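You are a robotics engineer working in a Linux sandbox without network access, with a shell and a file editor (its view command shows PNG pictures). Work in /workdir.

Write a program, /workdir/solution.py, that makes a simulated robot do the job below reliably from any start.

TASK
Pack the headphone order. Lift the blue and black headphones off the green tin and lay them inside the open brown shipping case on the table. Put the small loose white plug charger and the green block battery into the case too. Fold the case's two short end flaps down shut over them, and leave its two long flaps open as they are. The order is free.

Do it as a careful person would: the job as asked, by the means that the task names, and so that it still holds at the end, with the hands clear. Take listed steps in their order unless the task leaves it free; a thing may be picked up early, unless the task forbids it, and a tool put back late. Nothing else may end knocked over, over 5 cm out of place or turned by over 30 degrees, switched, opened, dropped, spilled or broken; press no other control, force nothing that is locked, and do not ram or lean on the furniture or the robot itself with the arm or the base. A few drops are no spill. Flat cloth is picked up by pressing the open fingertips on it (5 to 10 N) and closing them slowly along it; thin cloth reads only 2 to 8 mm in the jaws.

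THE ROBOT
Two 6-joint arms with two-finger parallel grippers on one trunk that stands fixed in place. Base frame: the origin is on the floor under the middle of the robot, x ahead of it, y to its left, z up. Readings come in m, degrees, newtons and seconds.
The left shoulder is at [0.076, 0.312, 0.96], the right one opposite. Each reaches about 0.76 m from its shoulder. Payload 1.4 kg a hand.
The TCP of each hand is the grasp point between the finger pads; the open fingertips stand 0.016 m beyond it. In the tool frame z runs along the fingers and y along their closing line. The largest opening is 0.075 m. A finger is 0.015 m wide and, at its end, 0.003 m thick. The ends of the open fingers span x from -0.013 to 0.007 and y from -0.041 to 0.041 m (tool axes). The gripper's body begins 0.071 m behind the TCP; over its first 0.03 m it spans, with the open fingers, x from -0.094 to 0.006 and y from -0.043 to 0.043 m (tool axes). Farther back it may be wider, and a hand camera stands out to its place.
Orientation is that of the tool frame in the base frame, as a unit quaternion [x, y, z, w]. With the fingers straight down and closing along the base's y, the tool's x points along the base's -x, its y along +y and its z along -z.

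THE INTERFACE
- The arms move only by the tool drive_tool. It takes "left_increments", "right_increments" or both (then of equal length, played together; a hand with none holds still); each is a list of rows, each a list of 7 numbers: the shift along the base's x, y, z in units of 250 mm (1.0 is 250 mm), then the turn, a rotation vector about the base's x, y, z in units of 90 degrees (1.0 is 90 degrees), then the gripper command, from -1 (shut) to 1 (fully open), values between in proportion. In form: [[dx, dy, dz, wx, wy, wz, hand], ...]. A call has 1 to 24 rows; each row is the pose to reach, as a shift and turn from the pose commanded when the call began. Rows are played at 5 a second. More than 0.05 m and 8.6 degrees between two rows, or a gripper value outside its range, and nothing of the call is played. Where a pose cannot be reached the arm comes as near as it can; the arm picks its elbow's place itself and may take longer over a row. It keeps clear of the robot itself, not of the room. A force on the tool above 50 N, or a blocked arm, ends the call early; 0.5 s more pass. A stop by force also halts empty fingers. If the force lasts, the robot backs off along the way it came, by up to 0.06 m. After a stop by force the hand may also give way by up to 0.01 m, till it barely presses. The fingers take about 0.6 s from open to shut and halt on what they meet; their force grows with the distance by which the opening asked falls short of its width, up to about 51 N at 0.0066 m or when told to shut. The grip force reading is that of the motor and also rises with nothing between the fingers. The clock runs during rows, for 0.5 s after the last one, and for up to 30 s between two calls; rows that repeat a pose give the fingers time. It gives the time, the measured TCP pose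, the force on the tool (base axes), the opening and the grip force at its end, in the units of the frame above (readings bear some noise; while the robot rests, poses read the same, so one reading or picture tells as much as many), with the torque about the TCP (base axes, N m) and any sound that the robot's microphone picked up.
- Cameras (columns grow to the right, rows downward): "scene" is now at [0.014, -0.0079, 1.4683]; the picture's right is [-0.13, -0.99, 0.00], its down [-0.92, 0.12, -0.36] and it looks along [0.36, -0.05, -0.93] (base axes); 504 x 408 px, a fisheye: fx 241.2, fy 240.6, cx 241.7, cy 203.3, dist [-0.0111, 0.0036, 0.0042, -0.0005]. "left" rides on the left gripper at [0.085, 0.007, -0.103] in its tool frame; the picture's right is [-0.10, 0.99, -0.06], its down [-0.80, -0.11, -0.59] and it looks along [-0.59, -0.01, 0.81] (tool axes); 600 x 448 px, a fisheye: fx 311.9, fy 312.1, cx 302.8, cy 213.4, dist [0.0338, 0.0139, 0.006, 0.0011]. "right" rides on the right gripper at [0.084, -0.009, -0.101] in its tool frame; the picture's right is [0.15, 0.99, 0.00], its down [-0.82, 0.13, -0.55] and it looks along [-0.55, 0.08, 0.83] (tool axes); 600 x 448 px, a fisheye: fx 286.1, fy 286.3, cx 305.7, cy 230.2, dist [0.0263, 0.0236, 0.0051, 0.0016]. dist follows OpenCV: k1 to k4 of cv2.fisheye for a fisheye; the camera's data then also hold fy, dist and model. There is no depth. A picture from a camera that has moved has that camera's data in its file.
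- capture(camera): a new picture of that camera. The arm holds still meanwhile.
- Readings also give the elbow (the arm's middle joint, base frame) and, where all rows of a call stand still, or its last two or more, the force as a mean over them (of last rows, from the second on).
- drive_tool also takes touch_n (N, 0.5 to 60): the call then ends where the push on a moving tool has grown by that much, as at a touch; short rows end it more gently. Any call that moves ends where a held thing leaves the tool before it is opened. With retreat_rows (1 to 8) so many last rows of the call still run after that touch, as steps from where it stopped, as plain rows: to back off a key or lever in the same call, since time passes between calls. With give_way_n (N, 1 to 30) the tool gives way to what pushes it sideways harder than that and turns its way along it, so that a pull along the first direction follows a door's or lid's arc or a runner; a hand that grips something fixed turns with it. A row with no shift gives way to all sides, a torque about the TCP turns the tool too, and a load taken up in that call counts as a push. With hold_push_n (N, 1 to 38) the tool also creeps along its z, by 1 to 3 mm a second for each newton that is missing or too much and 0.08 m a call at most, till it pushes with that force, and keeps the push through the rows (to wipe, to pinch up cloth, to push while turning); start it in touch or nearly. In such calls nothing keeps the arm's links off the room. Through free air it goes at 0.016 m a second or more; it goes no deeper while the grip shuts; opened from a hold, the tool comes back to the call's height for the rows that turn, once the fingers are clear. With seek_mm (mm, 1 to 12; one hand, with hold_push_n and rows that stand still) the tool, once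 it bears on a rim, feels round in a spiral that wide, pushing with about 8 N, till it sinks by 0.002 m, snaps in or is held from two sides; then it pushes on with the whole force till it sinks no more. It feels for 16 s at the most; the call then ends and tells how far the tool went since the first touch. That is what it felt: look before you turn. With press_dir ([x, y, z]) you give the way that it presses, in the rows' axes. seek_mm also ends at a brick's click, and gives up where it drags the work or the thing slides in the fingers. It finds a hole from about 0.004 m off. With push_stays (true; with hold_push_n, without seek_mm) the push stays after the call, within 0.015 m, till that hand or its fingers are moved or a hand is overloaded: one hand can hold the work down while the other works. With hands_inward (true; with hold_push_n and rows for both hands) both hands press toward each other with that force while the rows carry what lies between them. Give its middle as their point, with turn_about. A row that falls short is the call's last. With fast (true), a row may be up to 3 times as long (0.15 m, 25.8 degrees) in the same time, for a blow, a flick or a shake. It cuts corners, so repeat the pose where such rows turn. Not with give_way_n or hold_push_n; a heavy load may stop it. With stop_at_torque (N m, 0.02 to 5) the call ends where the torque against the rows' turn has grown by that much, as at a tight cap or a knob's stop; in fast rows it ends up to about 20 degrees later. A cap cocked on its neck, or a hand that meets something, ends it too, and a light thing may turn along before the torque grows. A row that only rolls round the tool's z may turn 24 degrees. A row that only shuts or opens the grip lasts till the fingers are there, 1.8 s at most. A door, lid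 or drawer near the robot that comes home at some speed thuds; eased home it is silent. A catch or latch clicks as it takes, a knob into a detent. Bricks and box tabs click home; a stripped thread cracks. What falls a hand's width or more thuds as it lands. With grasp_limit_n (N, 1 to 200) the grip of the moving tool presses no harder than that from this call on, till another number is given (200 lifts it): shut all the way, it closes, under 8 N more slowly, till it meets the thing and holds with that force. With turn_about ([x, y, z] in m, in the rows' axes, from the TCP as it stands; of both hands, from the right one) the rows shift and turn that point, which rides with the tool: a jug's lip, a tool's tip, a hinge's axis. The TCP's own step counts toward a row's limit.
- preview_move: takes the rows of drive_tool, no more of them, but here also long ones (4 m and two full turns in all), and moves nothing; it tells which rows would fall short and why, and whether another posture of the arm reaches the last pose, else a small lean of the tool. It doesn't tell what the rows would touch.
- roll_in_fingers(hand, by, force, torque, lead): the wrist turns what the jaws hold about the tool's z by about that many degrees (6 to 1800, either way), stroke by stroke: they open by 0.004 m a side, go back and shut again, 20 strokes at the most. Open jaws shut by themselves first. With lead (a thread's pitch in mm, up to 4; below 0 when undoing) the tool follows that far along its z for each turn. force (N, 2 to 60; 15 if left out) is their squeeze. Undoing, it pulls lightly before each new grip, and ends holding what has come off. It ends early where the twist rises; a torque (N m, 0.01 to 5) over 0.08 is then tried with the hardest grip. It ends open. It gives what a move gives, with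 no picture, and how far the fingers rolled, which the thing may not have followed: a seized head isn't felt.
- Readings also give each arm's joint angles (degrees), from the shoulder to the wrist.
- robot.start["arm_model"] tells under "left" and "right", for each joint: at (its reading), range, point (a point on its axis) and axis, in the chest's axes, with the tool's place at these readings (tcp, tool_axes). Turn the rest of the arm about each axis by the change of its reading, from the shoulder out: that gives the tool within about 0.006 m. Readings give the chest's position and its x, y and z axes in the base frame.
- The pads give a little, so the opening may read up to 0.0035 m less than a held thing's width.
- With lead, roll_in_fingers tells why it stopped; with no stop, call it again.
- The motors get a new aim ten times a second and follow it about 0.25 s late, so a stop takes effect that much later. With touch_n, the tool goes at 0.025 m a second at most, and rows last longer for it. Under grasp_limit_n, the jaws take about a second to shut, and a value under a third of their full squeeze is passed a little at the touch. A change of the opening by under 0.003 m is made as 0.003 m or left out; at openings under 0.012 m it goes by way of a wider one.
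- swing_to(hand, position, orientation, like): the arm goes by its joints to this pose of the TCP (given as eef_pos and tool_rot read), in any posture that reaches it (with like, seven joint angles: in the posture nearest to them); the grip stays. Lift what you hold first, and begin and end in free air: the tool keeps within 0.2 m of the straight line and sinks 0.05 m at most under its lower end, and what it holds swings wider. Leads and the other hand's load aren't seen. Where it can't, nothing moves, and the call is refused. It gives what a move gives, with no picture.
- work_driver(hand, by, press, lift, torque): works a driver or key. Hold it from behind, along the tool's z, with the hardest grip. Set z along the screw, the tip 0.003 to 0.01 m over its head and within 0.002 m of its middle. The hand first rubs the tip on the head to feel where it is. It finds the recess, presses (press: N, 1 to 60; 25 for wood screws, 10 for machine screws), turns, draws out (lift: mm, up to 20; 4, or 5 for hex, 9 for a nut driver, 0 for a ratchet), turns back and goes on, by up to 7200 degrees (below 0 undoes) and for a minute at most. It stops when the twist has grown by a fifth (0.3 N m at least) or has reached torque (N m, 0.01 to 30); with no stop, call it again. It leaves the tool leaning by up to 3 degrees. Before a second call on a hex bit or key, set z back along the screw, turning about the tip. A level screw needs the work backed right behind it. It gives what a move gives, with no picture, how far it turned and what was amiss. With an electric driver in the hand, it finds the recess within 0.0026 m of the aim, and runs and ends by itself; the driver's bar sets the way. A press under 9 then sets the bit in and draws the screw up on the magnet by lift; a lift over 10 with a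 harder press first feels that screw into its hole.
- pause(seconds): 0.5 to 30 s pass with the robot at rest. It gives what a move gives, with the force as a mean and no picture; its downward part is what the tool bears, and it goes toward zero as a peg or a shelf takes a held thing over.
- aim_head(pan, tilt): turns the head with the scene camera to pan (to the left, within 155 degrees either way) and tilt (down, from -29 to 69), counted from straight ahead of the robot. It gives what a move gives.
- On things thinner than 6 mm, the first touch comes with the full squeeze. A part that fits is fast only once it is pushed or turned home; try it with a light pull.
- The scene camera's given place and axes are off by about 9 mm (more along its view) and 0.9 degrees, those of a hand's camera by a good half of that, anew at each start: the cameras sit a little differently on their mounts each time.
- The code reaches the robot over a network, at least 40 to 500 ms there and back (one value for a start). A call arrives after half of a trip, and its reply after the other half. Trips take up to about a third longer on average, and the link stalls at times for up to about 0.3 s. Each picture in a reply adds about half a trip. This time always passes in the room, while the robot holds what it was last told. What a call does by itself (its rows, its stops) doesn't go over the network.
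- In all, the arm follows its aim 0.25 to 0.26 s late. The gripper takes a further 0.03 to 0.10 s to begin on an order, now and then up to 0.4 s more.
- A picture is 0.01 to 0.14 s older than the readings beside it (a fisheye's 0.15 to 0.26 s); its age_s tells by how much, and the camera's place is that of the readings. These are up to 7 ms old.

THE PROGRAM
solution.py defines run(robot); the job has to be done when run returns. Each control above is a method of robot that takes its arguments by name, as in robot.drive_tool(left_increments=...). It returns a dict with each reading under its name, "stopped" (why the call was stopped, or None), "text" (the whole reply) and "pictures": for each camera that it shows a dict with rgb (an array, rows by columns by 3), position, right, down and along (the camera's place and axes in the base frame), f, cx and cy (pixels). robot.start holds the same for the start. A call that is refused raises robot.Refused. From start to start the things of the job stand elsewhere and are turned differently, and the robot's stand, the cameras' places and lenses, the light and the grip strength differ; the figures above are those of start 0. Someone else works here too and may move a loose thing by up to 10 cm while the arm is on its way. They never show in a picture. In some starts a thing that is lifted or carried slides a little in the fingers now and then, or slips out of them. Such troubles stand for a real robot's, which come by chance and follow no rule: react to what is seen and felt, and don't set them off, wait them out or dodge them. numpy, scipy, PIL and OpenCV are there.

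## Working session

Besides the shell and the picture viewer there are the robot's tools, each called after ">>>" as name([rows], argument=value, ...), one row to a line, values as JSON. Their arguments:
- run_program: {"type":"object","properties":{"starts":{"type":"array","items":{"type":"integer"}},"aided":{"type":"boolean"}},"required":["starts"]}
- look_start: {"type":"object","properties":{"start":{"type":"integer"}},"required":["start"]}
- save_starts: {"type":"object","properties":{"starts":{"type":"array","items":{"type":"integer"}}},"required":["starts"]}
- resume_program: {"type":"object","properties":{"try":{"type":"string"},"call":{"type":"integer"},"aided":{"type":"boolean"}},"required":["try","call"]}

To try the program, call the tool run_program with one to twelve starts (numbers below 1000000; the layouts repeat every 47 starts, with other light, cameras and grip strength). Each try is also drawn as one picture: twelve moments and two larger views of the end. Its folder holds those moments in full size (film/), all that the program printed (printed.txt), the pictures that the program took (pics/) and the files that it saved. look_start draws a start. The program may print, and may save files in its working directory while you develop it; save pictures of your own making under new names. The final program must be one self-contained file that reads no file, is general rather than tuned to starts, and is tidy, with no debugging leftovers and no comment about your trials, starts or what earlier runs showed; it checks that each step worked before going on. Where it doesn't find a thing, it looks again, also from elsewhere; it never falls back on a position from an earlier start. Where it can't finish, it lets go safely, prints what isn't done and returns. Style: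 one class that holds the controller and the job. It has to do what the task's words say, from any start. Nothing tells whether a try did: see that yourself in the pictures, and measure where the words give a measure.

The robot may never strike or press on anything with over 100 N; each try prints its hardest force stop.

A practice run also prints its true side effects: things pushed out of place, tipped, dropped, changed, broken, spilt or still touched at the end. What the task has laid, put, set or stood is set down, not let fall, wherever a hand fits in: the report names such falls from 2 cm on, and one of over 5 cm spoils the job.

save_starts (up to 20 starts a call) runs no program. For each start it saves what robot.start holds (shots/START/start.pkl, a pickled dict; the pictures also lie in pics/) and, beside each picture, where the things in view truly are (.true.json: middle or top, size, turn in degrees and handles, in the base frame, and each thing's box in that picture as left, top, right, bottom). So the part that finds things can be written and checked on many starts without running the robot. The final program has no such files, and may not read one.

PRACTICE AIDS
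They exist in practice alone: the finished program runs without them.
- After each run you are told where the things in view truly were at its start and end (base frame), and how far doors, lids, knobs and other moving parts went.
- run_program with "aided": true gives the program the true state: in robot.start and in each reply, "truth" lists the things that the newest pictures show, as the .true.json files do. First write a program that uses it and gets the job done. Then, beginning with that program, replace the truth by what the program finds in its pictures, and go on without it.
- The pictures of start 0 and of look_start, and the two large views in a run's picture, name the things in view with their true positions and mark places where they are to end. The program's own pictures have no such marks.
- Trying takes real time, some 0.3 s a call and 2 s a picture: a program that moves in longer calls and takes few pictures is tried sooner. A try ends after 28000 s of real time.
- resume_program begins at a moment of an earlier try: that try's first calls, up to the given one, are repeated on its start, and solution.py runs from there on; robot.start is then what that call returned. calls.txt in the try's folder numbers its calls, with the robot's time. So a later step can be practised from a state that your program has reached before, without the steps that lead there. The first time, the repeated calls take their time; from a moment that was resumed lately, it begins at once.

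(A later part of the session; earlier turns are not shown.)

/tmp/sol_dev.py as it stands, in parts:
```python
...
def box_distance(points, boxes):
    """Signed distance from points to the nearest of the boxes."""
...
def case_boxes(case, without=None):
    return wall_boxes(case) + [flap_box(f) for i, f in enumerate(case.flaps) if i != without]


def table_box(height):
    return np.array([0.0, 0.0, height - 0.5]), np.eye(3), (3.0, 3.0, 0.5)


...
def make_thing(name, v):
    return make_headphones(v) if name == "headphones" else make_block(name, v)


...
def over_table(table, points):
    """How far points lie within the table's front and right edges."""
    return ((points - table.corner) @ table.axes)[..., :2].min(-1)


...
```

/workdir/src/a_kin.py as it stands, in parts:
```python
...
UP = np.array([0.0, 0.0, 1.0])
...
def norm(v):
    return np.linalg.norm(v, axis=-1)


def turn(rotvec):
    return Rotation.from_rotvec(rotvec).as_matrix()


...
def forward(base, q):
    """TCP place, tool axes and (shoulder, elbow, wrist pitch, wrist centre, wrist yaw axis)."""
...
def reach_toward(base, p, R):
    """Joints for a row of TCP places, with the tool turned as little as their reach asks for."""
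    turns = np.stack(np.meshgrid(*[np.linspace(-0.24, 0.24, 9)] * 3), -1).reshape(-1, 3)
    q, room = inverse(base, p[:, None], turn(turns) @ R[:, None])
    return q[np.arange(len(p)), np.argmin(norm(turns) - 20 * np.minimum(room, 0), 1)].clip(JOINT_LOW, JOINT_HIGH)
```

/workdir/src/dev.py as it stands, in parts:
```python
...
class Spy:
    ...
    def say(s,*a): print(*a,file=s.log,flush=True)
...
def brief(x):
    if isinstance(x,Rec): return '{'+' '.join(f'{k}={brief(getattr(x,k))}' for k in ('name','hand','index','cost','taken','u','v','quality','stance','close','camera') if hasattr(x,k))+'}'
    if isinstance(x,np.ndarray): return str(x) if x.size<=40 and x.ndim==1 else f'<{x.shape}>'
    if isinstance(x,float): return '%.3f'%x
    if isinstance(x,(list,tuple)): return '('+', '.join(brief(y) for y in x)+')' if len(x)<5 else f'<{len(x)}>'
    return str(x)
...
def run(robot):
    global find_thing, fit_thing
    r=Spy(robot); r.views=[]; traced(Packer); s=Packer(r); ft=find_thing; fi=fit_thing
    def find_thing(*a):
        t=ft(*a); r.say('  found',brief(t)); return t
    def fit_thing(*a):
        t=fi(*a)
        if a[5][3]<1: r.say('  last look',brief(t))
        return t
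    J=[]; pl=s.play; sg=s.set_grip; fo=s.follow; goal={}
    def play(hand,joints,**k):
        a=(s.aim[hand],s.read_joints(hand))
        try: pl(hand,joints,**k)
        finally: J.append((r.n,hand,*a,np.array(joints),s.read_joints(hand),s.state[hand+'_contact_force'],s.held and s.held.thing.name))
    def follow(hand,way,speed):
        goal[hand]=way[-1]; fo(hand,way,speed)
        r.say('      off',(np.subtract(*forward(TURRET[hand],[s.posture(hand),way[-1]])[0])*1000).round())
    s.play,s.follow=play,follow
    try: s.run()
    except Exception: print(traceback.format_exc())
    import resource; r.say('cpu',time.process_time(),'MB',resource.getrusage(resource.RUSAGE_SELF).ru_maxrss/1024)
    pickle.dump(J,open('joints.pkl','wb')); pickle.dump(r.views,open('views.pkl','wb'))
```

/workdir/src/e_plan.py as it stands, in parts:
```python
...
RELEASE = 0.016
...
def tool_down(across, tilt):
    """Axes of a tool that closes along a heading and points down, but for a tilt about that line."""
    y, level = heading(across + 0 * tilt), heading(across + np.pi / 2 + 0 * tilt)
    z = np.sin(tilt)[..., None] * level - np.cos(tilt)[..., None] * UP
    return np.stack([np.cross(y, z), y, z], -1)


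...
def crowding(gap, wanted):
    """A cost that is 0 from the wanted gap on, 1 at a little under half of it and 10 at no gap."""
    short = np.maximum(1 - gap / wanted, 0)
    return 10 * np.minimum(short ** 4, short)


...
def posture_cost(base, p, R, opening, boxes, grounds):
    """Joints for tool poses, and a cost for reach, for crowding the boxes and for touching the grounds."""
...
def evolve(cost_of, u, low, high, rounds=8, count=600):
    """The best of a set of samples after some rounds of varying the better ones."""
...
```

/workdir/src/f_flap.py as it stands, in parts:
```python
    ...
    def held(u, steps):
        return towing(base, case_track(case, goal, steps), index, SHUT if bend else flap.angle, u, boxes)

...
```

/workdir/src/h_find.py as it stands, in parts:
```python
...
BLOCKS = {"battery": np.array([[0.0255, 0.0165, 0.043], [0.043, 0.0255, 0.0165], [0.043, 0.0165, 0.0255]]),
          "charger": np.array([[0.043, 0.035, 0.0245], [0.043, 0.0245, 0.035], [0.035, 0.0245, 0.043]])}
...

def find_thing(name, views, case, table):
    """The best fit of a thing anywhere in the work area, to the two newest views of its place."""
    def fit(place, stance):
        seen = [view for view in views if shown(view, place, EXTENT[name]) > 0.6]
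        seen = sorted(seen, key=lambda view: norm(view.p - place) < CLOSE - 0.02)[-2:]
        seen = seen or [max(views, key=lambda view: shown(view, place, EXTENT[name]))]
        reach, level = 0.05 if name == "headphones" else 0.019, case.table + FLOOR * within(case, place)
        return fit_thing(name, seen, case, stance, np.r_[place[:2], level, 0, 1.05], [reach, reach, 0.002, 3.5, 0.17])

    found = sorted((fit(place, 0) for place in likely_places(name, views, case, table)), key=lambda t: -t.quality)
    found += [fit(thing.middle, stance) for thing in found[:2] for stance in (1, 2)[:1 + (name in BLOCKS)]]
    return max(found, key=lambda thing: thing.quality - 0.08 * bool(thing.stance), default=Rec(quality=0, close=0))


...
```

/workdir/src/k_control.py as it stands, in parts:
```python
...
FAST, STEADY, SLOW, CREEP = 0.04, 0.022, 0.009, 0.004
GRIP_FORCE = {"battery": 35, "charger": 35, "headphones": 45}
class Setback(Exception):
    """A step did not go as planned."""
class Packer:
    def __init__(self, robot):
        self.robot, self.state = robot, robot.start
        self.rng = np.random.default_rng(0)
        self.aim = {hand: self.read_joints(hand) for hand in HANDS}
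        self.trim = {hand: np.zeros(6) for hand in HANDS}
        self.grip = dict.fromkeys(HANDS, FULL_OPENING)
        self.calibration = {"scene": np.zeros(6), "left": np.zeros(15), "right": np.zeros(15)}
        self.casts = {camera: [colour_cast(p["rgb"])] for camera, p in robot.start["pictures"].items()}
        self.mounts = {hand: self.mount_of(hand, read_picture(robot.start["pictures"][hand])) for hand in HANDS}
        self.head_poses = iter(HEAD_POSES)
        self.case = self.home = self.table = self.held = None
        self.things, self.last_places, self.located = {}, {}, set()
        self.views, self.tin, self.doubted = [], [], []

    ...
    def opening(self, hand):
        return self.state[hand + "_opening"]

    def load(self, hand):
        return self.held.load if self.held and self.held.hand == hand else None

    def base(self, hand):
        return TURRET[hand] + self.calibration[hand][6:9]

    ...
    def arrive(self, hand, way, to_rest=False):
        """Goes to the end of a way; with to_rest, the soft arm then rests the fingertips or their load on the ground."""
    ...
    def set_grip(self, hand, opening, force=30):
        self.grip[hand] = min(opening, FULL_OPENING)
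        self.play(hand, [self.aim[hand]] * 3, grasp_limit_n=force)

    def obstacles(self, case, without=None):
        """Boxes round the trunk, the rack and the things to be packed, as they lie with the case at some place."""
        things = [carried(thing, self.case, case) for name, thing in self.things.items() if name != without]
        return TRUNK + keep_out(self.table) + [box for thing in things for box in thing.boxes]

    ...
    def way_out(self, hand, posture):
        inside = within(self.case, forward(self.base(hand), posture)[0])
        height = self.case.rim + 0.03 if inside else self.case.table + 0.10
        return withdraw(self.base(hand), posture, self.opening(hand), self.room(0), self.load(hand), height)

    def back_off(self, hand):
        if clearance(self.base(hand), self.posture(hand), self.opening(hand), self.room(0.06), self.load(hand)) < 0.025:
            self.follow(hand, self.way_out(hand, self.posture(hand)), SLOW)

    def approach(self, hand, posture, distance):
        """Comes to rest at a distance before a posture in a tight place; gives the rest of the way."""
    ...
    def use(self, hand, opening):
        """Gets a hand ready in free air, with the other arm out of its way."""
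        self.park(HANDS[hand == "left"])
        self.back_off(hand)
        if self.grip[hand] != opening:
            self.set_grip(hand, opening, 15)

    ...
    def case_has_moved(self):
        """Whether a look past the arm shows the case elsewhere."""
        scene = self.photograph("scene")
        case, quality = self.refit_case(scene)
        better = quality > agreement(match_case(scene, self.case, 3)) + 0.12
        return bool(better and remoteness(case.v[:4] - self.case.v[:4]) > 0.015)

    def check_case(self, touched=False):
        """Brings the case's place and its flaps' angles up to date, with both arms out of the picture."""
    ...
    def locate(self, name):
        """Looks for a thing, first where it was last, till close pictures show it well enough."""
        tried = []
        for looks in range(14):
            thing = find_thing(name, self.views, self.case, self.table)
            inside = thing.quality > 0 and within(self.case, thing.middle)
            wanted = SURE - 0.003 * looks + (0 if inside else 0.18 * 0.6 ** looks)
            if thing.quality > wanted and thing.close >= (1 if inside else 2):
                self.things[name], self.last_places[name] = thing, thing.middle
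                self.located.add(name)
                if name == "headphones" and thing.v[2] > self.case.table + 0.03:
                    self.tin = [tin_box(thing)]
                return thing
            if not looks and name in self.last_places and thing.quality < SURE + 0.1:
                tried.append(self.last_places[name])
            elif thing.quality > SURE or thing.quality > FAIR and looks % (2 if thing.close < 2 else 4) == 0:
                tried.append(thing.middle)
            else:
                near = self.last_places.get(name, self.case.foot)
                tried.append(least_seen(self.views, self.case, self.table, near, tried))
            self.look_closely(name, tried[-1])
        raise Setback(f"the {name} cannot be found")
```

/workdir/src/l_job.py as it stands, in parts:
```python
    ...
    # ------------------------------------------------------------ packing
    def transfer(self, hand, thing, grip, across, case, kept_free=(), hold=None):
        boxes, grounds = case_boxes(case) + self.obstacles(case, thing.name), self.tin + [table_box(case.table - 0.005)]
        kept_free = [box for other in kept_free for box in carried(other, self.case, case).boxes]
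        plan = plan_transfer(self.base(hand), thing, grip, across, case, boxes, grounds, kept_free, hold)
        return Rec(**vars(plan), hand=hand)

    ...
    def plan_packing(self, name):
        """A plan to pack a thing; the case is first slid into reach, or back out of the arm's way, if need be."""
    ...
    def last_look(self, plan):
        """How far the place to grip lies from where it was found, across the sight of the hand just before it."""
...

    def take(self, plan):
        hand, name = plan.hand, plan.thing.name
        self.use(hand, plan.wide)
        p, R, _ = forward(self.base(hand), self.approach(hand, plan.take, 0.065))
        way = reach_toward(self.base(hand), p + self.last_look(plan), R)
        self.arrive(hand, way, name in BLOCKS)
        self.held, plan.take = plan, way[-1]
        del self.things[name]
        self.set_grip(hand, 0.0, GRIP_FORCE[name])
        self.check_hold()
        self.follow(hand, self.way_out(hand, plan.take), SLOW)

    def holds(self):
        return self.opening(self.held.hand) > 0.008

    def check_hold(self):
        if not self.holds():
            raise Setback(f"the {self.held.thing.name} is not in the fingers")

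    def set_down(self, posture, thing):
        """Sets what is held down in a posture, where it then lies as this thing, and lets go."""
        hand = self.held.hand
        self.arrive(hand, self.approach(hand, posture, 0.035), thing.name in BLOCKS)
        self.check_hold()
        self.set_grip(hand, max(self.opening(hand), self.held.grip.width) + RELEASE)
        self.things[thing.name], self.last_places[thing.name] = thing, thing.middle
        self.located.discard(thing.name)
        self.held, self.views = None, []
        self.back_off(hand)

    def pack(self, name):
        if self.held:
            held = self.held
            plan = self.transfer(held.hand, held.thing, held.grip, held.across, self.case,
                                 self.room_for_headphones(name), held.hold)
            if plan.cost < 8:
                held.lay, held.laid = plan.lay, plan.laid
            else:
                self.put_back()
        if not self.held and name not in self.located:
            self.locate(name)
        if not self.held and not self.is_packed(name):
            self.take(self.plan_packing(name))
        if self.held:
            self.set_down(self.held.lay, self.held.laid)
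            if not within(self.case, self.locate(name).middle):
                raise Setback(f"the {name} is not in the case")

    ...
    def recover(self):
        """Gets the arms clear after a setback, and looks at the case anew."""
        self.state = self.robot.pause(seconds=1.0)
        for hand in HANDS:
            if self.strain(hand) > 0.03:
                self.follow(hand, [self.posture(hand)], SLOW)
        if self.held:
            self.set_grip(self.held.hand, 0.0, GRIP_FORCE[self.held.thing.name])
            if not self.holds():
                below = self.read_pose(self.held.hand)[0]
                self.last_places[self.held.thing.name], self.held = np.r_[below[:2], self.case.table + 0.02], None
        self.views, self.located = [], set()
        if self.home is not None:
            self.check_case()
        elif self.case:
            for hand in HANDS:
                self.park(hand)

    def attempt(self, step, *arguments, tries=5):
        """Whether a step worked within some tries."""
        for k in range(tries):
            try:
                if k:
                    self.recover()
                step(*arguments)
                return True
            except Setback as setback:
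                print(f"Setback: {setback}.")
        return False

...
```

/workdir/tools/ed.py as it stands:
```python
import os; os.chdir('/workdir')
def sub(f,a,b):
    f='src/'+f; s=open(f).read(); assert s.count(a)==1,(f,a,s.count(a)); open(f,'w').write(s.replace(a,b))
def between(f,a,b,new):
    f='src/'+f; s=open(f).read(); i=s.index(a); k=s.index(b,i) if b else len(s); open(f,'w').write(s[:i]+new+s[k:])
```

```bash
cd /workdir && python - <<'E'
exec(open('/workdir/tools/ed.py').read())
s=open('src/e_plan.py').read()
s+='''

def plan_shift(base, plan, table, boxes, grounds):
    """Postures that slide a block, gripped askew, along the table to where it can be gripped squarely.

    A sample holds the block's shift and turn, and the tool's tilt for the next grip.
    """
    def sliding(u):
        shift, high = u[:, :3] * [1, 1, 0], plan.grip.rise * UP
        steps = [posture_cost(base, p + part * shift, turn(part * u[:, 2:3] * UP) @ R, plan.wide, boxes, grounds)
                 for part in (0.25, 0.5, 0.75, 1)]
        square = tool_down(plan.across + u[:, 2], u[:, 3])
        cost = posture_cost(base, plan.grip.point + shift + high, square, plan.wide + 0.02, boxes, grounds)[1]
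        cost += crowding(box_distance(thing.middle + shift, boxes) - thing.radius, 0.03)
        cost += crowding(over_table(table, thing.middle + shift), 0.08) + 3 * norm(shift)
        return [q[0] for q, _ in steps], cost + 0.3 * np.max([c for _, c in steps], 0)

    thing, (p, R, _) = plan.thing, forward(base, plan.take)
    limit = np.array([0.07, 0.07, 0.9, 1.0])
    u, cost = evolve(lambda x: sliding(x)[1], np.random.default_rng(0).uniform(-limit, limit, (2000, 4)), -limit, limit)
    laid = make_thing(thing.name, np.r_[thing.v[:4] + [u[0], u[1], 0, u[2]], thing.v[4:]])
    return Rec(way=sliding(u[None])[0], cost=cost, laid=laid, u=u)
'''
s=s.replace("shift, high = u[:, :3] * [1, 1, 0], plan.grip.rise * UP","shift, rise = u[:, :3] * [1, 1, 0], plan.grip.rise * UP").replace("+ shift + high, square","+ shift + rise, square")
open('src/e_plan.py','w').write(s)
sub('l_job.py','''    def transfer(self, hand, thing, grip, across, case, kept_free=(), hold=None):
        boxes, grounds = case_boxes(case) + self.obstacles(case, thing.name), self.tin + [table_box(case.table - 0.005)]
''','''    def round_about(self, thing, case):
        """The boxes that a hand with a thing keeps clear of, and those that it may come close to."""
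        return case_boxes(case) + self.obstacles(case, thing.name), self.tin + [table_box(case.table - 0.005)]

    def transfer(self, hand, thing, grip, across, case, kept_free=(), hold=None):
        boxes, grounds = self.round_about(thing, case)
''')
between('l_job.py','    def take(self','    def holds','''    def seize(self, plan):
        hand, name = plan.hand, plan.thing.name
        self.use(hand, plan.wide)
        p, R, _ = forward(self.base(hand), self.approach(hand, plan.take, 0.065))
        way = reach_toward(self.base(hand), p + self.last_look(plan), R)
        self.arrive(hand, way, name in BLOCKS)
        self.held, plan.take = plan, way[-1]
        del self.things[name]
        self.set_grip(hand, 0.0, GRIP_FORCE[name])
        if not self.holds():
            self.missed.append(plan.thing.middle)
            raise Setback(f"the fingers missed the {name}")

    def take(self, plan):
        """Lifts a thing; a block that could only be gripped askew is first slid to a better place."""
        if plan.thing.name in BLOCKS and norm(plan.hold[1:3]) > 0.36:
            shift = plan_shift(self.base(plan.hand), plan, self.table, *self.round_about(plan.thing, self.case))
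            if shift.cost < plan.cost + 0.5:
                self.seize(plan)
                self.arrive(plan.hand, shift.way, to_rest=True)
                self.let_go(shift.laid)
                plan = self.plan_packing(self.locate(plan.thing.name).name)
        self.seize(plan)
        self.follow(plan.hand, self.way_out(plan.hand, plan.take), SLOW)
        self.check_hold()

''')
between('l_job.py','    def set_down','    def pack','''    def let_go(self, thing):
        """Frees what is held, which then lies as this thing."""
        hand = self.held.hand
        self.set_grip(hand, max(self.opening(hand), self.held.grip.width) + RELEASE)
        self.things[thing.name], self.last_places[thing.name] = thing, thing.middle
        self.located.discard(thing.name)
        self.held, self.views = None, []
        self.back_off(hand)

    def set_down(self, posture, thing):
        self.arrive(self.held.hand, self.approach(self.held.hand, posture, 0.035), thing.name in BLOCKS)
        self.check_hold()
        self.let_go(thing)

''')
sub('l_job.py','''        if self.home is not None:
            self.check_case()
''','''        if self.home is not None:
            if not self.held or self.case_has_moved():
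                self.check_case()
''')
sub('l_job.py','except Setback as setback:','except (Setback, ValueError) as setback:')
sub('k_control.py','self.views, self.tin, self.doubted = [], [], []','self.views, self.tin, self.doubted, self.missed = [], [], [], []')
sub('k_control.py','find_thing(name, self.views, self.case, self.table)','find_thing(name, self.views, self.case, self.table, self.missed)')
sub('h_find.py','''def find_thing(name, views, case, table):
    """The best fit of a thing anywhere in the work area, to the two newest views of its place."""
''','''def find_thing(name, views, case, table, missed=()):
    """The best fit of a thing anywhere in the work area, to the two newest views of its place.

    A fit counts for less where the fingers have shut on nothing before.
    """
''')
sub('h_find.py','''        return fit_thing(name, seen, case, stance, np.r_[place[:2], level, 0, 1.05], [reach, reach, 0.002, 3.5, 0.17])
''','''        thing = fit_thing(name, seen, case, stance, np.r_[place[:2], level, 0, 1.05], [reach, reach, 0.002, 3.5, 0.17])
        thing.quality -= 0.1 * sum(norm(thing.middle - miss) < 0.02 for miss in missed)
        return thing
''')
sub('dev.py','''    J=[]; pl''','''    global plan_shift; ps=plan_shift
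    def plan_shift(*a):
        t=ps(*a); r.say('  shift',brief(t)); return t
    J=[]; pl''')
E
./build.sh; N=$(grep -n "not in the fingers" runs/024_start66/log.txt | head -1 | cut -d: -f1); sed -n "$((N-60)),$((N))p" runs/024_start66/log.txt | grep "^   #.*open" | cut -c1-150 | head -9; grep -h "'plug charger'" /dev/null; python - <<'E'
import pickle
last=None
for d in pickle.load(open('/workdir/runs/024_start66/views.pkl','rb')):
    c=d['T'].get('plug charger')
    if c!=last: print(d['n'],c)
    last=c
E
```

```text
2093 solution.py
   #68 right 12 t 149.2 [0.4815, -0.0078, 0.9526] F [7.4, 6.0, 1.8] open 0.075 0.0  
   #71 right 15 t 155.8 [0.442, -0.3172, 0.9283] F [2.1, -0.4, 3.2] open 0.075 0.0  
   #74 right 7 t 159.2 [0.4418, -0.2914, 0.8772] F [-4.4, 0.7, 0.6] open 0.075 0.0  
   #77 right 9 t 163.0 [0.4543, -0.2572, 0.8202] F [0.1, -0.5, 2.7] open 0.075 0.0  
   #78 right 1 t 163.8 [0.4529, -0.2568, 0.817] F [-0.2, -1.1, 1.9] open 0.075 0.1  
   #79 right 3 t 165.0 [0.4532, -0.2572, 0.8133] F [-3.9, -2.2, 11.4] open 0.0747 0.1  
   #80 right 3 t 168.5 [0.4556, -0.2599, 0.8082] F [-3.8, -1.7, 3.0] open 0.0 40.1  
6 {'name': 'plug charger', 'centre': [0.452, -0.251, 0.813], 'size': [0.067, 0.039, 0.025], 'yaw': -174.0, 'tilt': 0, 'foot_top_z': [0.801, 0.826]}
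86 {'name': 'plug charger', 'centre': [0.535, -0.243, 0.813], 'size': [0.067, 0.039, 0.025], 'yaw': -167.0, 'tilt': 0, 'foot_top_z': [0.801, 0.826]}
108 {'name': 'plug charger', 'centre': [0.472, 0.074, 0.98], 'size': [0.067, 0.039, 0.025], 'yaw': -79.0, 'tilt': 33, 'foot_top_z': [0.954, 1.006]}
119 {'name': 'plug charger', 'centre': [0.486, 0.067, 0.82], 'size': [0.067, 0.039, 0.025], 'yaw': -73.0, 'tilt': 0, 'foot_top_z': [0.807, 0.832]}
207 {'name': 'plug charger', 'centre': [0.486, 0.068, 0.82], 'size': [0.067, 0.039, 0.025], 'yaw': -73.0, 'tilt': 0, 'foot_top_z': [0.807, 0.832]}
```

>>> run_program(starts=[93,140,76,77,78,91], aided=true)

```text
start 93: the program ran to its end; ended at 731 s after 353 calls; force stops 0; side effects: none; picture: runs/026_start93/film.png
truly, at the start (base frame, m): headphones middle [0.357, 0.708, 0.909], turned -69.0 degrees; plug charger middle [0.741, 0.193, 0.822], turned 115.0 degrees; empty shipping case middle [0.553, 0.367, 0.871], turned -114.0 degrees; block battery middle [0.633, 0.125, 0.836], turned 160.0 degrees; empty shipping case right flap middle [0.479, 0.199, 0.995], turned to 16.7 degrees (shut -90.0, open 60.0); empty shipping case left flap middle [0.633, 0.55, 0.988], turned to 31.8 degrees (shut -90.0, open 60.0); empty shipping case front flap middle [0.389, 0.439, 0.984], turned to 45.1 degrees (shut -90.0, open 60.0); empty shipping case back flap middle [0.716, 0.295, 0.983], turned to 45.2 degrees (shut -90.0, open 60.0); biscuit tin lid middle [0.357, 0.708, 0.862], turned -69.0 degrees; granite tile middle [0.869, 0.52, 0.819], turned -69.0 degrees; biscuit tin middle [0.357, 0.708, 0.838], turned -69.0 degrees
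truly, at the end (base frame, m): headphones middle [0.566, 0.424, 0.856], turned -8.0 degrees; case top [0.542, 0.387, 0.817], turned -110.0 degrees; plug charger middle [0.52, 0.302, 0.829], turned 109.0 degrees; empty shipping case middle [0.542, 0.387, 0.871], turned -110.0 degrees; block battery middle [0.567, 0.435, 0.842], turned 135.0 degrees; empty shipping case right flap middle [0.508, 0.294, 0.932], turned to -90.0 degrees (shut -90.0, open 60.0); empty shipping case left flap middle [0.576, 0.479, 0.932], turned to -90.0 degrees (shut -90.0, open 60.0); empty shipping case front flap middle [0.372, 0.448, 0.981], turned to 48.1 degrees (shut -90.0, open 60.0)
truly, parts that move: empty shipping case right flap turns from -90 (shut) to 60 (open) degrees: 16.7 at the start, -90 to 20.5 on the way, -90 at the end; empty shipping case left flap turns from -90 (shut) to 60 (open) degrees: 31.8 at the start, -90 to 32.9 on the way, -90 at the end; empty shipping case front flap turns from -90 (shut) to 60 (open) degrees: 45.1 at the start, 45.1 to 48.1 on the way, 48.1 at the end; empty shipping case back flap turns from -90 (shut) to 60 (open) degrees: 45.2 at the start, 45.2 to 53.3 on the way, 53.3 at the end; music player play button slides from 0 (shut) to 1 (open) mm: -0 at the start, -0 to -0 on the way, -0 at the end; music player minus button slides from 0 (shut) to 1 (open) mm: -0 at the start, -0 to -0 on the way, -0 at the end; music player plus button slides from 0 (shut) to 1 (open) mm: -0 at the start, -0 to -0 on the way, -0 at the end
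Setback: stopped in row 3 (left hand): the held thing left the tool; the commanded pose is now the measured one.
Setback: the fingers missed the charger.
The order is packed and the end flaps are shut.

start 140: the program ran to its end; ended at 679 s after 330 calls; force stops 0; side effects: none; picture: runs/026_start140/film.png
truly, at the start (base frame, m): headphones middle [0.358, 0.708, 0.909], turned -69.0 degrees; case top [0.553, 0.367, 0.817], turned -114.0 degrees; plug charger middle [0.741, 0.193, 0.822], turned 115.0 degrees; empty shipping case middle [0.553, 0.367, 0.871], turned -114.0 degrees; block battery middle [0.633, 0.125, 0.836], turned 160.0 degrees; empty shipping case right flap middle [0.479, 0.199, 0.995], turned to 16.7 degrees (shut -90.0, open 60.0); empty shipping case left flap middle [0.633, 0.55, 0.988], turned to 31.7 degrees (shut -90.0, open 60.0); empty shipping case front flap middle [0.389, 0.439, 0.983], turned to 45.2 degrees (shut -90.0, open 60.0); empty shipping case back flap middle [0.716, 0.295, 0.983], turned to 45.2 degrees (shut -90.0, open 60.0); biscuit tin lid middle [0.357, 0.708, 0.862], turned -69.0 degrees; biscuit tin middle [0.357, 0.708, 0.838], turned -69.0 degrees; granite tile middle [0.869, 0.52, 0.819], turned -69.0 degrees
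truly, at the end (base frame, m): headphones middle [0.543, 0.444, 0.856], turned 24.0 degrees; case top [0.537, 0.384, 0.817], turned -109.0 degrees; plug charger middle [0.59, 0.402, 0.829], turned 118.0 degrees; empty shipping case middle [0.537, 0.384, 0.871], turned -109.0 degrees; block battery middle [0.538, 0.447, 0.842], turned -95.0 degrees; empty shipping case right flap middle [0.505, 0.29, 0.932], turned to -90.0 degrees (shut -90.0, open 60.0); empty shipping case left flap middle [0.568, 0.477, 0.932], turned to -90.0 degrees (shut -90.0, open 60.0); empty shipping case front flap middle [0.358, 0.445, 0.97], turned to 60.0 degrees (shut -90.0, open 60.0)
truly, parts that move: empty shipping case right flap turns from -90 (shut) to 60 (open) degrees: 16.7 at the start, -90 to 22.9 on the way, -90 at the end; empty shipping case left flap turns from -90 (shut) to 60 (open) degrees: 31.7 at the start, -90 to 35.4 on the way, -90 at the end; empty shipping case front flap turns from -90 (shut) to 60 (open) degrees: 45.2 at the start, 45.2 to 60 on the way, 60 at the end; empty shipping case back flap turns from -90 (shut) to 60 (open) degrees: 45.2 at the start, 45.2 to 54.6 on the way, 54.6 at the end; music player minus button slides from 0 (shut) to 1 (open) mm: -0 at the start, -0 to -0 on the way, -0 at the end; music player plus button slides from 0 (shut) to 1 (open) mm: -0 at the start, -0 to -0 on the way, -0 at the end; music player play button slides from 0 (shut) to 1 (open) mm: -0 at the start, -0 to -0 on the way, -0 at the end
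Setback: stopped in row 9 (left hand): the held thing left the tool; the commanded pose is now the measured one.
The order is packed and the end flaps are shut.

start 76: the program ran to its end; ended at 434 s after 205 calls; force stops 0; side effects: none; picture: runs/026_start76/film.png
truly, at the start (base frame, m): headphones middle [0.488, 0.304, 0.813], turned -106.0 degrees; case top [0.5, -0.076, 0.737], turned 104.0 degrees; plug charger middle [0.409, -0.302, 0.744], turned -6.0 degrees; empty shipping case middle [0.5, -0.076, 0.782], turned 104.0 degrees; block battery middle [0.287, -0.298, 0.755], turned -122.0 degrees; empty shipping case right flap middle [0.462, 0.071, 0.885], turned to 17.4 degrees (shut -90.0, open 60.0); empty shipping case left flap middle [0.542, -0.24, 0.876], turned to 37.7 degrees (shut -90.0, open 60.0); empty shipping case back flap middle [0.357, -0.112, 0.875], turned to 45.0 degrees (shut -90.0, open 60.0); biscuit tin lid middle [0.487, 0.304, 0.775], turned -106.0 degrees; music player play button middle [0.562, 0.564, 0.747], slid to -0.0 (shut 0.0, open 0.001); music player middle [0.562, 0.576, 0.739], turned 0.0 degrees; biscuit tin middle [0.487, 0.304, 0.755], turned -106.0 degrees; pine board middle [0.363, 0.778, 0.742], turned -90.0 degrees; audio lead speaker plug middle [0.675, 0.427, 0.768], turned -165.0 degrees; black speaker middle [0.684, 0.394, 0.757], turned -75.0 degrees; empty shipping case front flap middle [0.643, -0.04, 0.875], turned to 45.1 degrees (shut -90.0, open 60.0)
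truly, at the end (base frame, m): headphones middle [0.503, -0.085, 0.77], turned 122.0 degrees; case top [0.506, -0.076, 0.737], turned 105.0 degrees; plug charger middle [0.559, -0.035, 0.749], turned 48.0 degrees; empty shipping case middle [0.506, -0.076, 0.782], turned 105.0 degrees; block battery middle [0.508, -0.069, 0.761], turned -156.0 degrees; empty shipping case right flap middle [0.485, 0.003, 0.833], turned to -90.0 degrees (shut -90.0, open 60.0); empty shipping case left flap middle [0.527, -0.155, 0.833], turned to -90.0 degrees (shut -90.0, open 60.0)
truly, parts that move: empty shipping case right flap turns from -90 (shut) to 60 (open) degrees: 17.4 at the start, -90 to 17.5 on the way, -90 at the end; empty shipping case left flap turns from -90 (shut) to 60 (open) degrees: 37.7 at the start, -90 to 37.8 on the way, -90 at the end; empty shipping case back flap turns from -90 (shut) to 60 (open) degrees: 45 at the start, 45 to 45.4 on the way, 45.4 at the end; music player play button slides from 0 (shut) to 1 (open) mm: -0 at the start, -0 to -0 on the way, -0 at the end; empty shipping case front flap turns from -90 (shut) to 60 (open) degrees: 45.1 at the start, 45.1 to 45.6 on the way, 45.6 at the end; sound meter hold button slides from 0 (shut) to 1 (open) mm: -0 at the start, -0 to -0 on the way, -0 at the end; sound meter power button slides from 0 (shut) to 1 (open) mm: -0 at the start, -0 to -0 on the way, -0 at the end; music player minus button slides from 0 (shut) to 1 (open) mm: -0 at the start, -0 to -0 on the way, -0 at the end
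The order is packed and the end flaps are shut.

start 77: the program ran to its end; ended at 530 s after 261 calls; force stops 0; side effects: none; picture: runs/026_start77/film.png
truly, at the start (base frame, m): headphones middle [0.629, 0.617, 0.911], turned -89.0 degrees; case top [0.543, 0.272, 0.815], turned -3.0 degrees; plug charger middle [0.622, 0.028, 0.822], turned -28.0 degrees; empty shipping case middle [0.543, 0.272, 0.871], turned -3.0 degrees; block battery middle [0.584, -0.057, 0.834], turned -13.0 degrees; empty shipping case right flap middle [0.736, 0.261, 1.0], turned to 19.0 degrees (shut -90.0, open 60.0); empty shipping case left flap middle [0.315, 0.284, 0.974], turned to 56.0 degrees (shut -90.0, open 60.0); empty shipping case back flap middle [0.553, 0.457, 0.988], turned to 45.3 degrees (shut -90.0, open 60.0); empty shipping case front flap middle [0.533, 0.086, 0.989], turned to 45.1 degrees (shut -90.0, open 60.0)
truly, at the end (base frame, m): headphones middle [0.603, 0.268, 0.856], turned -42.0 degrees; case top [0.548, 0.257, 0.815], turned -5.0 degrees; plug charger middle [0.569, 0.234, 0.829], turned 15.0 degrees; empty shipping case middle [0.548, 0.257, 0.871], turned -5.0 degrees; block battery middle [0.603, 0.295, 0.841], turned 10.0 degrees; empty shipping case right flap middle [0.65, 0.248, 0.935], turned to -90.0 degrees (shut -90.0, open 60.0); empty shipping case left flap middle [0.446, 0.267, 0.935], turned to -90.0 degrees (shut -90.0, open 60.0)
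truly, parts that move: empty shipping case right flap turns from -90 (shut) to 60 (open) degrees: 19 at the start, -90 to 19.1 on the way, -90 at the end; empty shipping case left flap turns from -90 (shut) to 60 (open) degrees: 56 at the start, -90 to 56 on the way, -90 at the end; empty shipping case back flap turns from -90 (shut) to 60 (open) degrees: 45.3 at the start, 45.3 to 46.2 on the way, 46.2 at the end; empty shipping case front flap turns from -90 (shut) to 60 (open) degrees: 45.1 at the start, 45.1 to 46 on the way, 46 at the end; music player minus button slides from 0 (shut) to 1 (open) mm: -0 at the start, -0 to -0 on the way, -0 at the end; music player plus button slides from 0 (shut) to 1 (open) mm: -0 at the start, -0 to -0 on the way, -0 at the end; music player play button slides from 0 (shut) to 1 (open) mm: -0 at the start, -0 to -0 on the way, -0 at the end
The order is packed and the end flaps are shut.

start 78: the program ran to its end; ended at 570 s after 261 calls; force stops 0; side effects: none; picture: runs/026_start78/film.png
truly, at the start (base frame, m): headphones middle [0.615, 0.248, 0.815], turned -92.0 degrees; case top [0.561, -0.109, 0.735], turned 19.0 degrees; plug charger middle [0.581, -0.363, 0.741], turned -60.0 degrees; empty shipping case middle [0.561, -0.109, 0.782], turned 19.0 degrees; block battery middle [0.449, -0.346, 0.752], turned 119.0 degrees; empty shipping case right flap middle [0.743, -0.045, 0.866], turned to 58.5 degrees (shut -90.0, open 60.0); empty shipping case left flap middle [0.392, -0.168, 0.882], turned to 36.6 degrees (shut -90.0, open 60.0); biscuit tin lid middle [0.614, 0.249, 0.775], turned -92.0 degrees; biscuit tin middle [0.614, 0.249, 0.754], turned -92.0 degrees; empty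 shipping case front flap middle [0.612, -0.257, 0.881], turned to 45.2 degrees (shut -90.0, open 60.0); empty shipping case back flap middle [0.509, 0.038, 0.881], turned to 45.2 degrees (shut -90.0, open 60.0); music player middle [0.652, 0.518, 0.736], turned 5.0 degrees; audio lead jack plug middle [0.648, 0.568, 0.736], turned -175.0 degrees; black speaker middle [0.785, 0.347, 0.754], turned -70.0 degrees; pine board middle [0.442, 0.702, 0.739], turned -85.0 degrees
truly, at the end (base frame, m): headphones middle [0.614, -0.124, 0.77], turned -126.0 degrees; case top [0.564, -0.118, 0.735], turned 17.0 degrees; plug charger middle [0.586, -0.108, 0.747], turned 175.0 degrees; empty shipping case middle [0.564, -0.118, 0.782], turned 17.0 degrees; block battery middle [0.522, -0.07, 0.758], turned 105.0 degrees; empty shipping case right flap middle [0.646, -0.092, 0.836], turned to -90.0 degrees (shut -90.0, open 60.0); empty shipping case left flap middle [0.481, -0.143, 0.836], turned to -90.0 degrees (shut -90.0, open 60.0)
truly, parts that move: empty shipping case right flap turns from -90 (shut) to 60 (open) degrees: 58.5 at the start, -90 to 58.7 on the way, -90 at the end; empty shipping case left flap turns from -90 (shut) to 60 (open) degrees: 36.6 at the start, -90 to 38.6 on the way, -90 at the end; empty shipping case front flap turns from -90 (shut) to 60 (open) degrees: 45.2 at the start, 45.2 to 46.4 on the way, 46.4 at the end; empty shipping case back flap turns from -90 (shut) to 60 (open) degrees: 45.2 at the start, 45.2 to 46.2 on the way, 46.2 at the end; music player minus button slides from 0 (shut) to 1 (open) mm: -0 at the start, -0 to -0 on the way, -0 at the end; music player plus button slides from 0 (shut) to 1 (open) mm: -0 at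 the start, -0 to -0 on the way, -0 at the end; music player play button slides from 0 (shut) to 1 (open) mm: -0 at the start, -0 to -0 on the way, -0 at the end; spray bottle trigger turns from 0 (shut) to 20 (open) degrees: -0 at the start, -0 to -0 on the way, -0 at the end
Setback: the charger cannot be seen where expected.
The order is packed and the end flaps are shut.

start 91: the program ran to its end; ended at 501 s after 249 calls; force stops 0; side effects: none; picture: runs/026_start91/film.png
truly, at the start (base frame, m): headphones middle [0.635, 0.593, 0.899], turned -83.0 degrees; case top [0.545, 0.196, 0.806], turned 167.0 degrees; plug charger middle [0.455, -0.032, 0.813], turned 156.0 degrees; empty shipping case middle [0.545, 0.196, 0.861], turned 167.0 degrees; block battery middle [0.376, -0.035, 0.825], turned -137.0 degrees; empty shipping case right flap middle [0.355, 0.241, 0.985], turned to 23.9 degrees (shut -90.0, open 60.0); empty shipping case left flap middle [0.724, 0.154, 0.988], turned to 15.0 degrees (shut -90.0, open 60.0); empty shipping case back flap middle [0.503, 0.02, 0.975], turned to 45.3 degrees (shut -90.0, open 60.0); empty shipping case front flap middle [0.587, 0.373, 0.975], turned to 45.3 degrees (shut -90.0, open 60.0); biscuit tin lid middle [0.634, 0.593, 0.852], turned -83.0 degrees; biscuit tin middle [0.634, 0.593, 0.828], turned -83.0 degrees
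truly, at the end (base frame, m): headphones middle [0.591, 0.143, 0.847], turned -158.0 degrees; case top [0.541, 0.181, 0.806], turned 163.0 degrees; plug charger middle [0.588, 0.123, 0.819], turned 154.0 degrees; empty shipping case middle [0.541, 0.181, 0.861], turned 163.0 degrees; block battery middle [0.564, 0.188, 0.832], turned -173.0 degrees; empty shipping case right flap middle [0.446, 0.21, 0.923], turned to -90.0 degrees (shut -90.0, open 60.0); empty shipping case left flap middle [0.637, 0.152, 0.923], turned to -90.0 degrees (shut -90.0, open 60.0)
truly, parts that move: empty shipping case right flap turns from -90 (shut) to 60 (open) degrees: 23.9 at the start, -90 to 26.6 on the way, -90 at the end; empty shipping case left flap turns from -90 (shut) to 60 (open) degrees: 15 at the start, -90 to 15.1 on the way, -90 at the end; empty shipping case back flap turns from -90 (shut) to 60 (open) degrees: 45.3 at the start, 45.3 to 49.8 on the way, 49.8 at the end; empty shipping case front flap turns from -90 (shut) to 60 (open) degrees: 45.3 at the start, 45.3 to 48.2 on the way, 48.2 at the end; music player minus button slides from 0 (shut) to 1 (open) mm: -0 at the start, -0 to -0 on the way, -0 at the end; music player plus button slides from 0 (shut) to 1 (open) mm: -0 at the start, -0 to -0 on the way, -0 at the end; music player play button slides from 0 (shut) to 1 (open) mm: -0 at the start, -0 to -0 on the way, -0 at the end
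The order is packed and the end flaps are shut.
```

```bash
cd /workdir && cat build.sh && wc -l src/*.py && ls runs | tail -30
```

```text
#!/bin/sh
cd /workdir
if [ "$1" = final ]; then cat src/[a-l]_*.py > solution.py; else cat src/[a-l]_*.py src/dev.py > solution.py; fi
python -c "import ast;ast.parse(open('solution.py').read())" && wc -l solution.py
   102 src/a_kin.py
   194 src/b_geom.py
   393 src/c_case.py
    65 src/d_shapes.py
    87 src/dev.py
   143 src/e_plan.py
   151 src/f_flap.py
    39 src/g_table.py
   295 src/h_find.py
   328 src/k_control.py
   296 src/l_job.py
    37 src/probe1.py
    46 src/probe2.py
    20 src/probe3.py
    11 src/probe4.py
    45 src/probe_base.py
  2252 total
022_start45
022_start46
022_start73
022_start84
022_start86
022_start93
023_start46
023_start60
023_start61
023_start62
023_start63
023_start93
024_start63
024_start64
024_start65
024_start66
024_start67
024_start68
025_start69
025_start70
025_start71
025_start72
025_start74
025_start75
026_start140
026_start76
026_start77
026_start78
026_start91
026_start93
```

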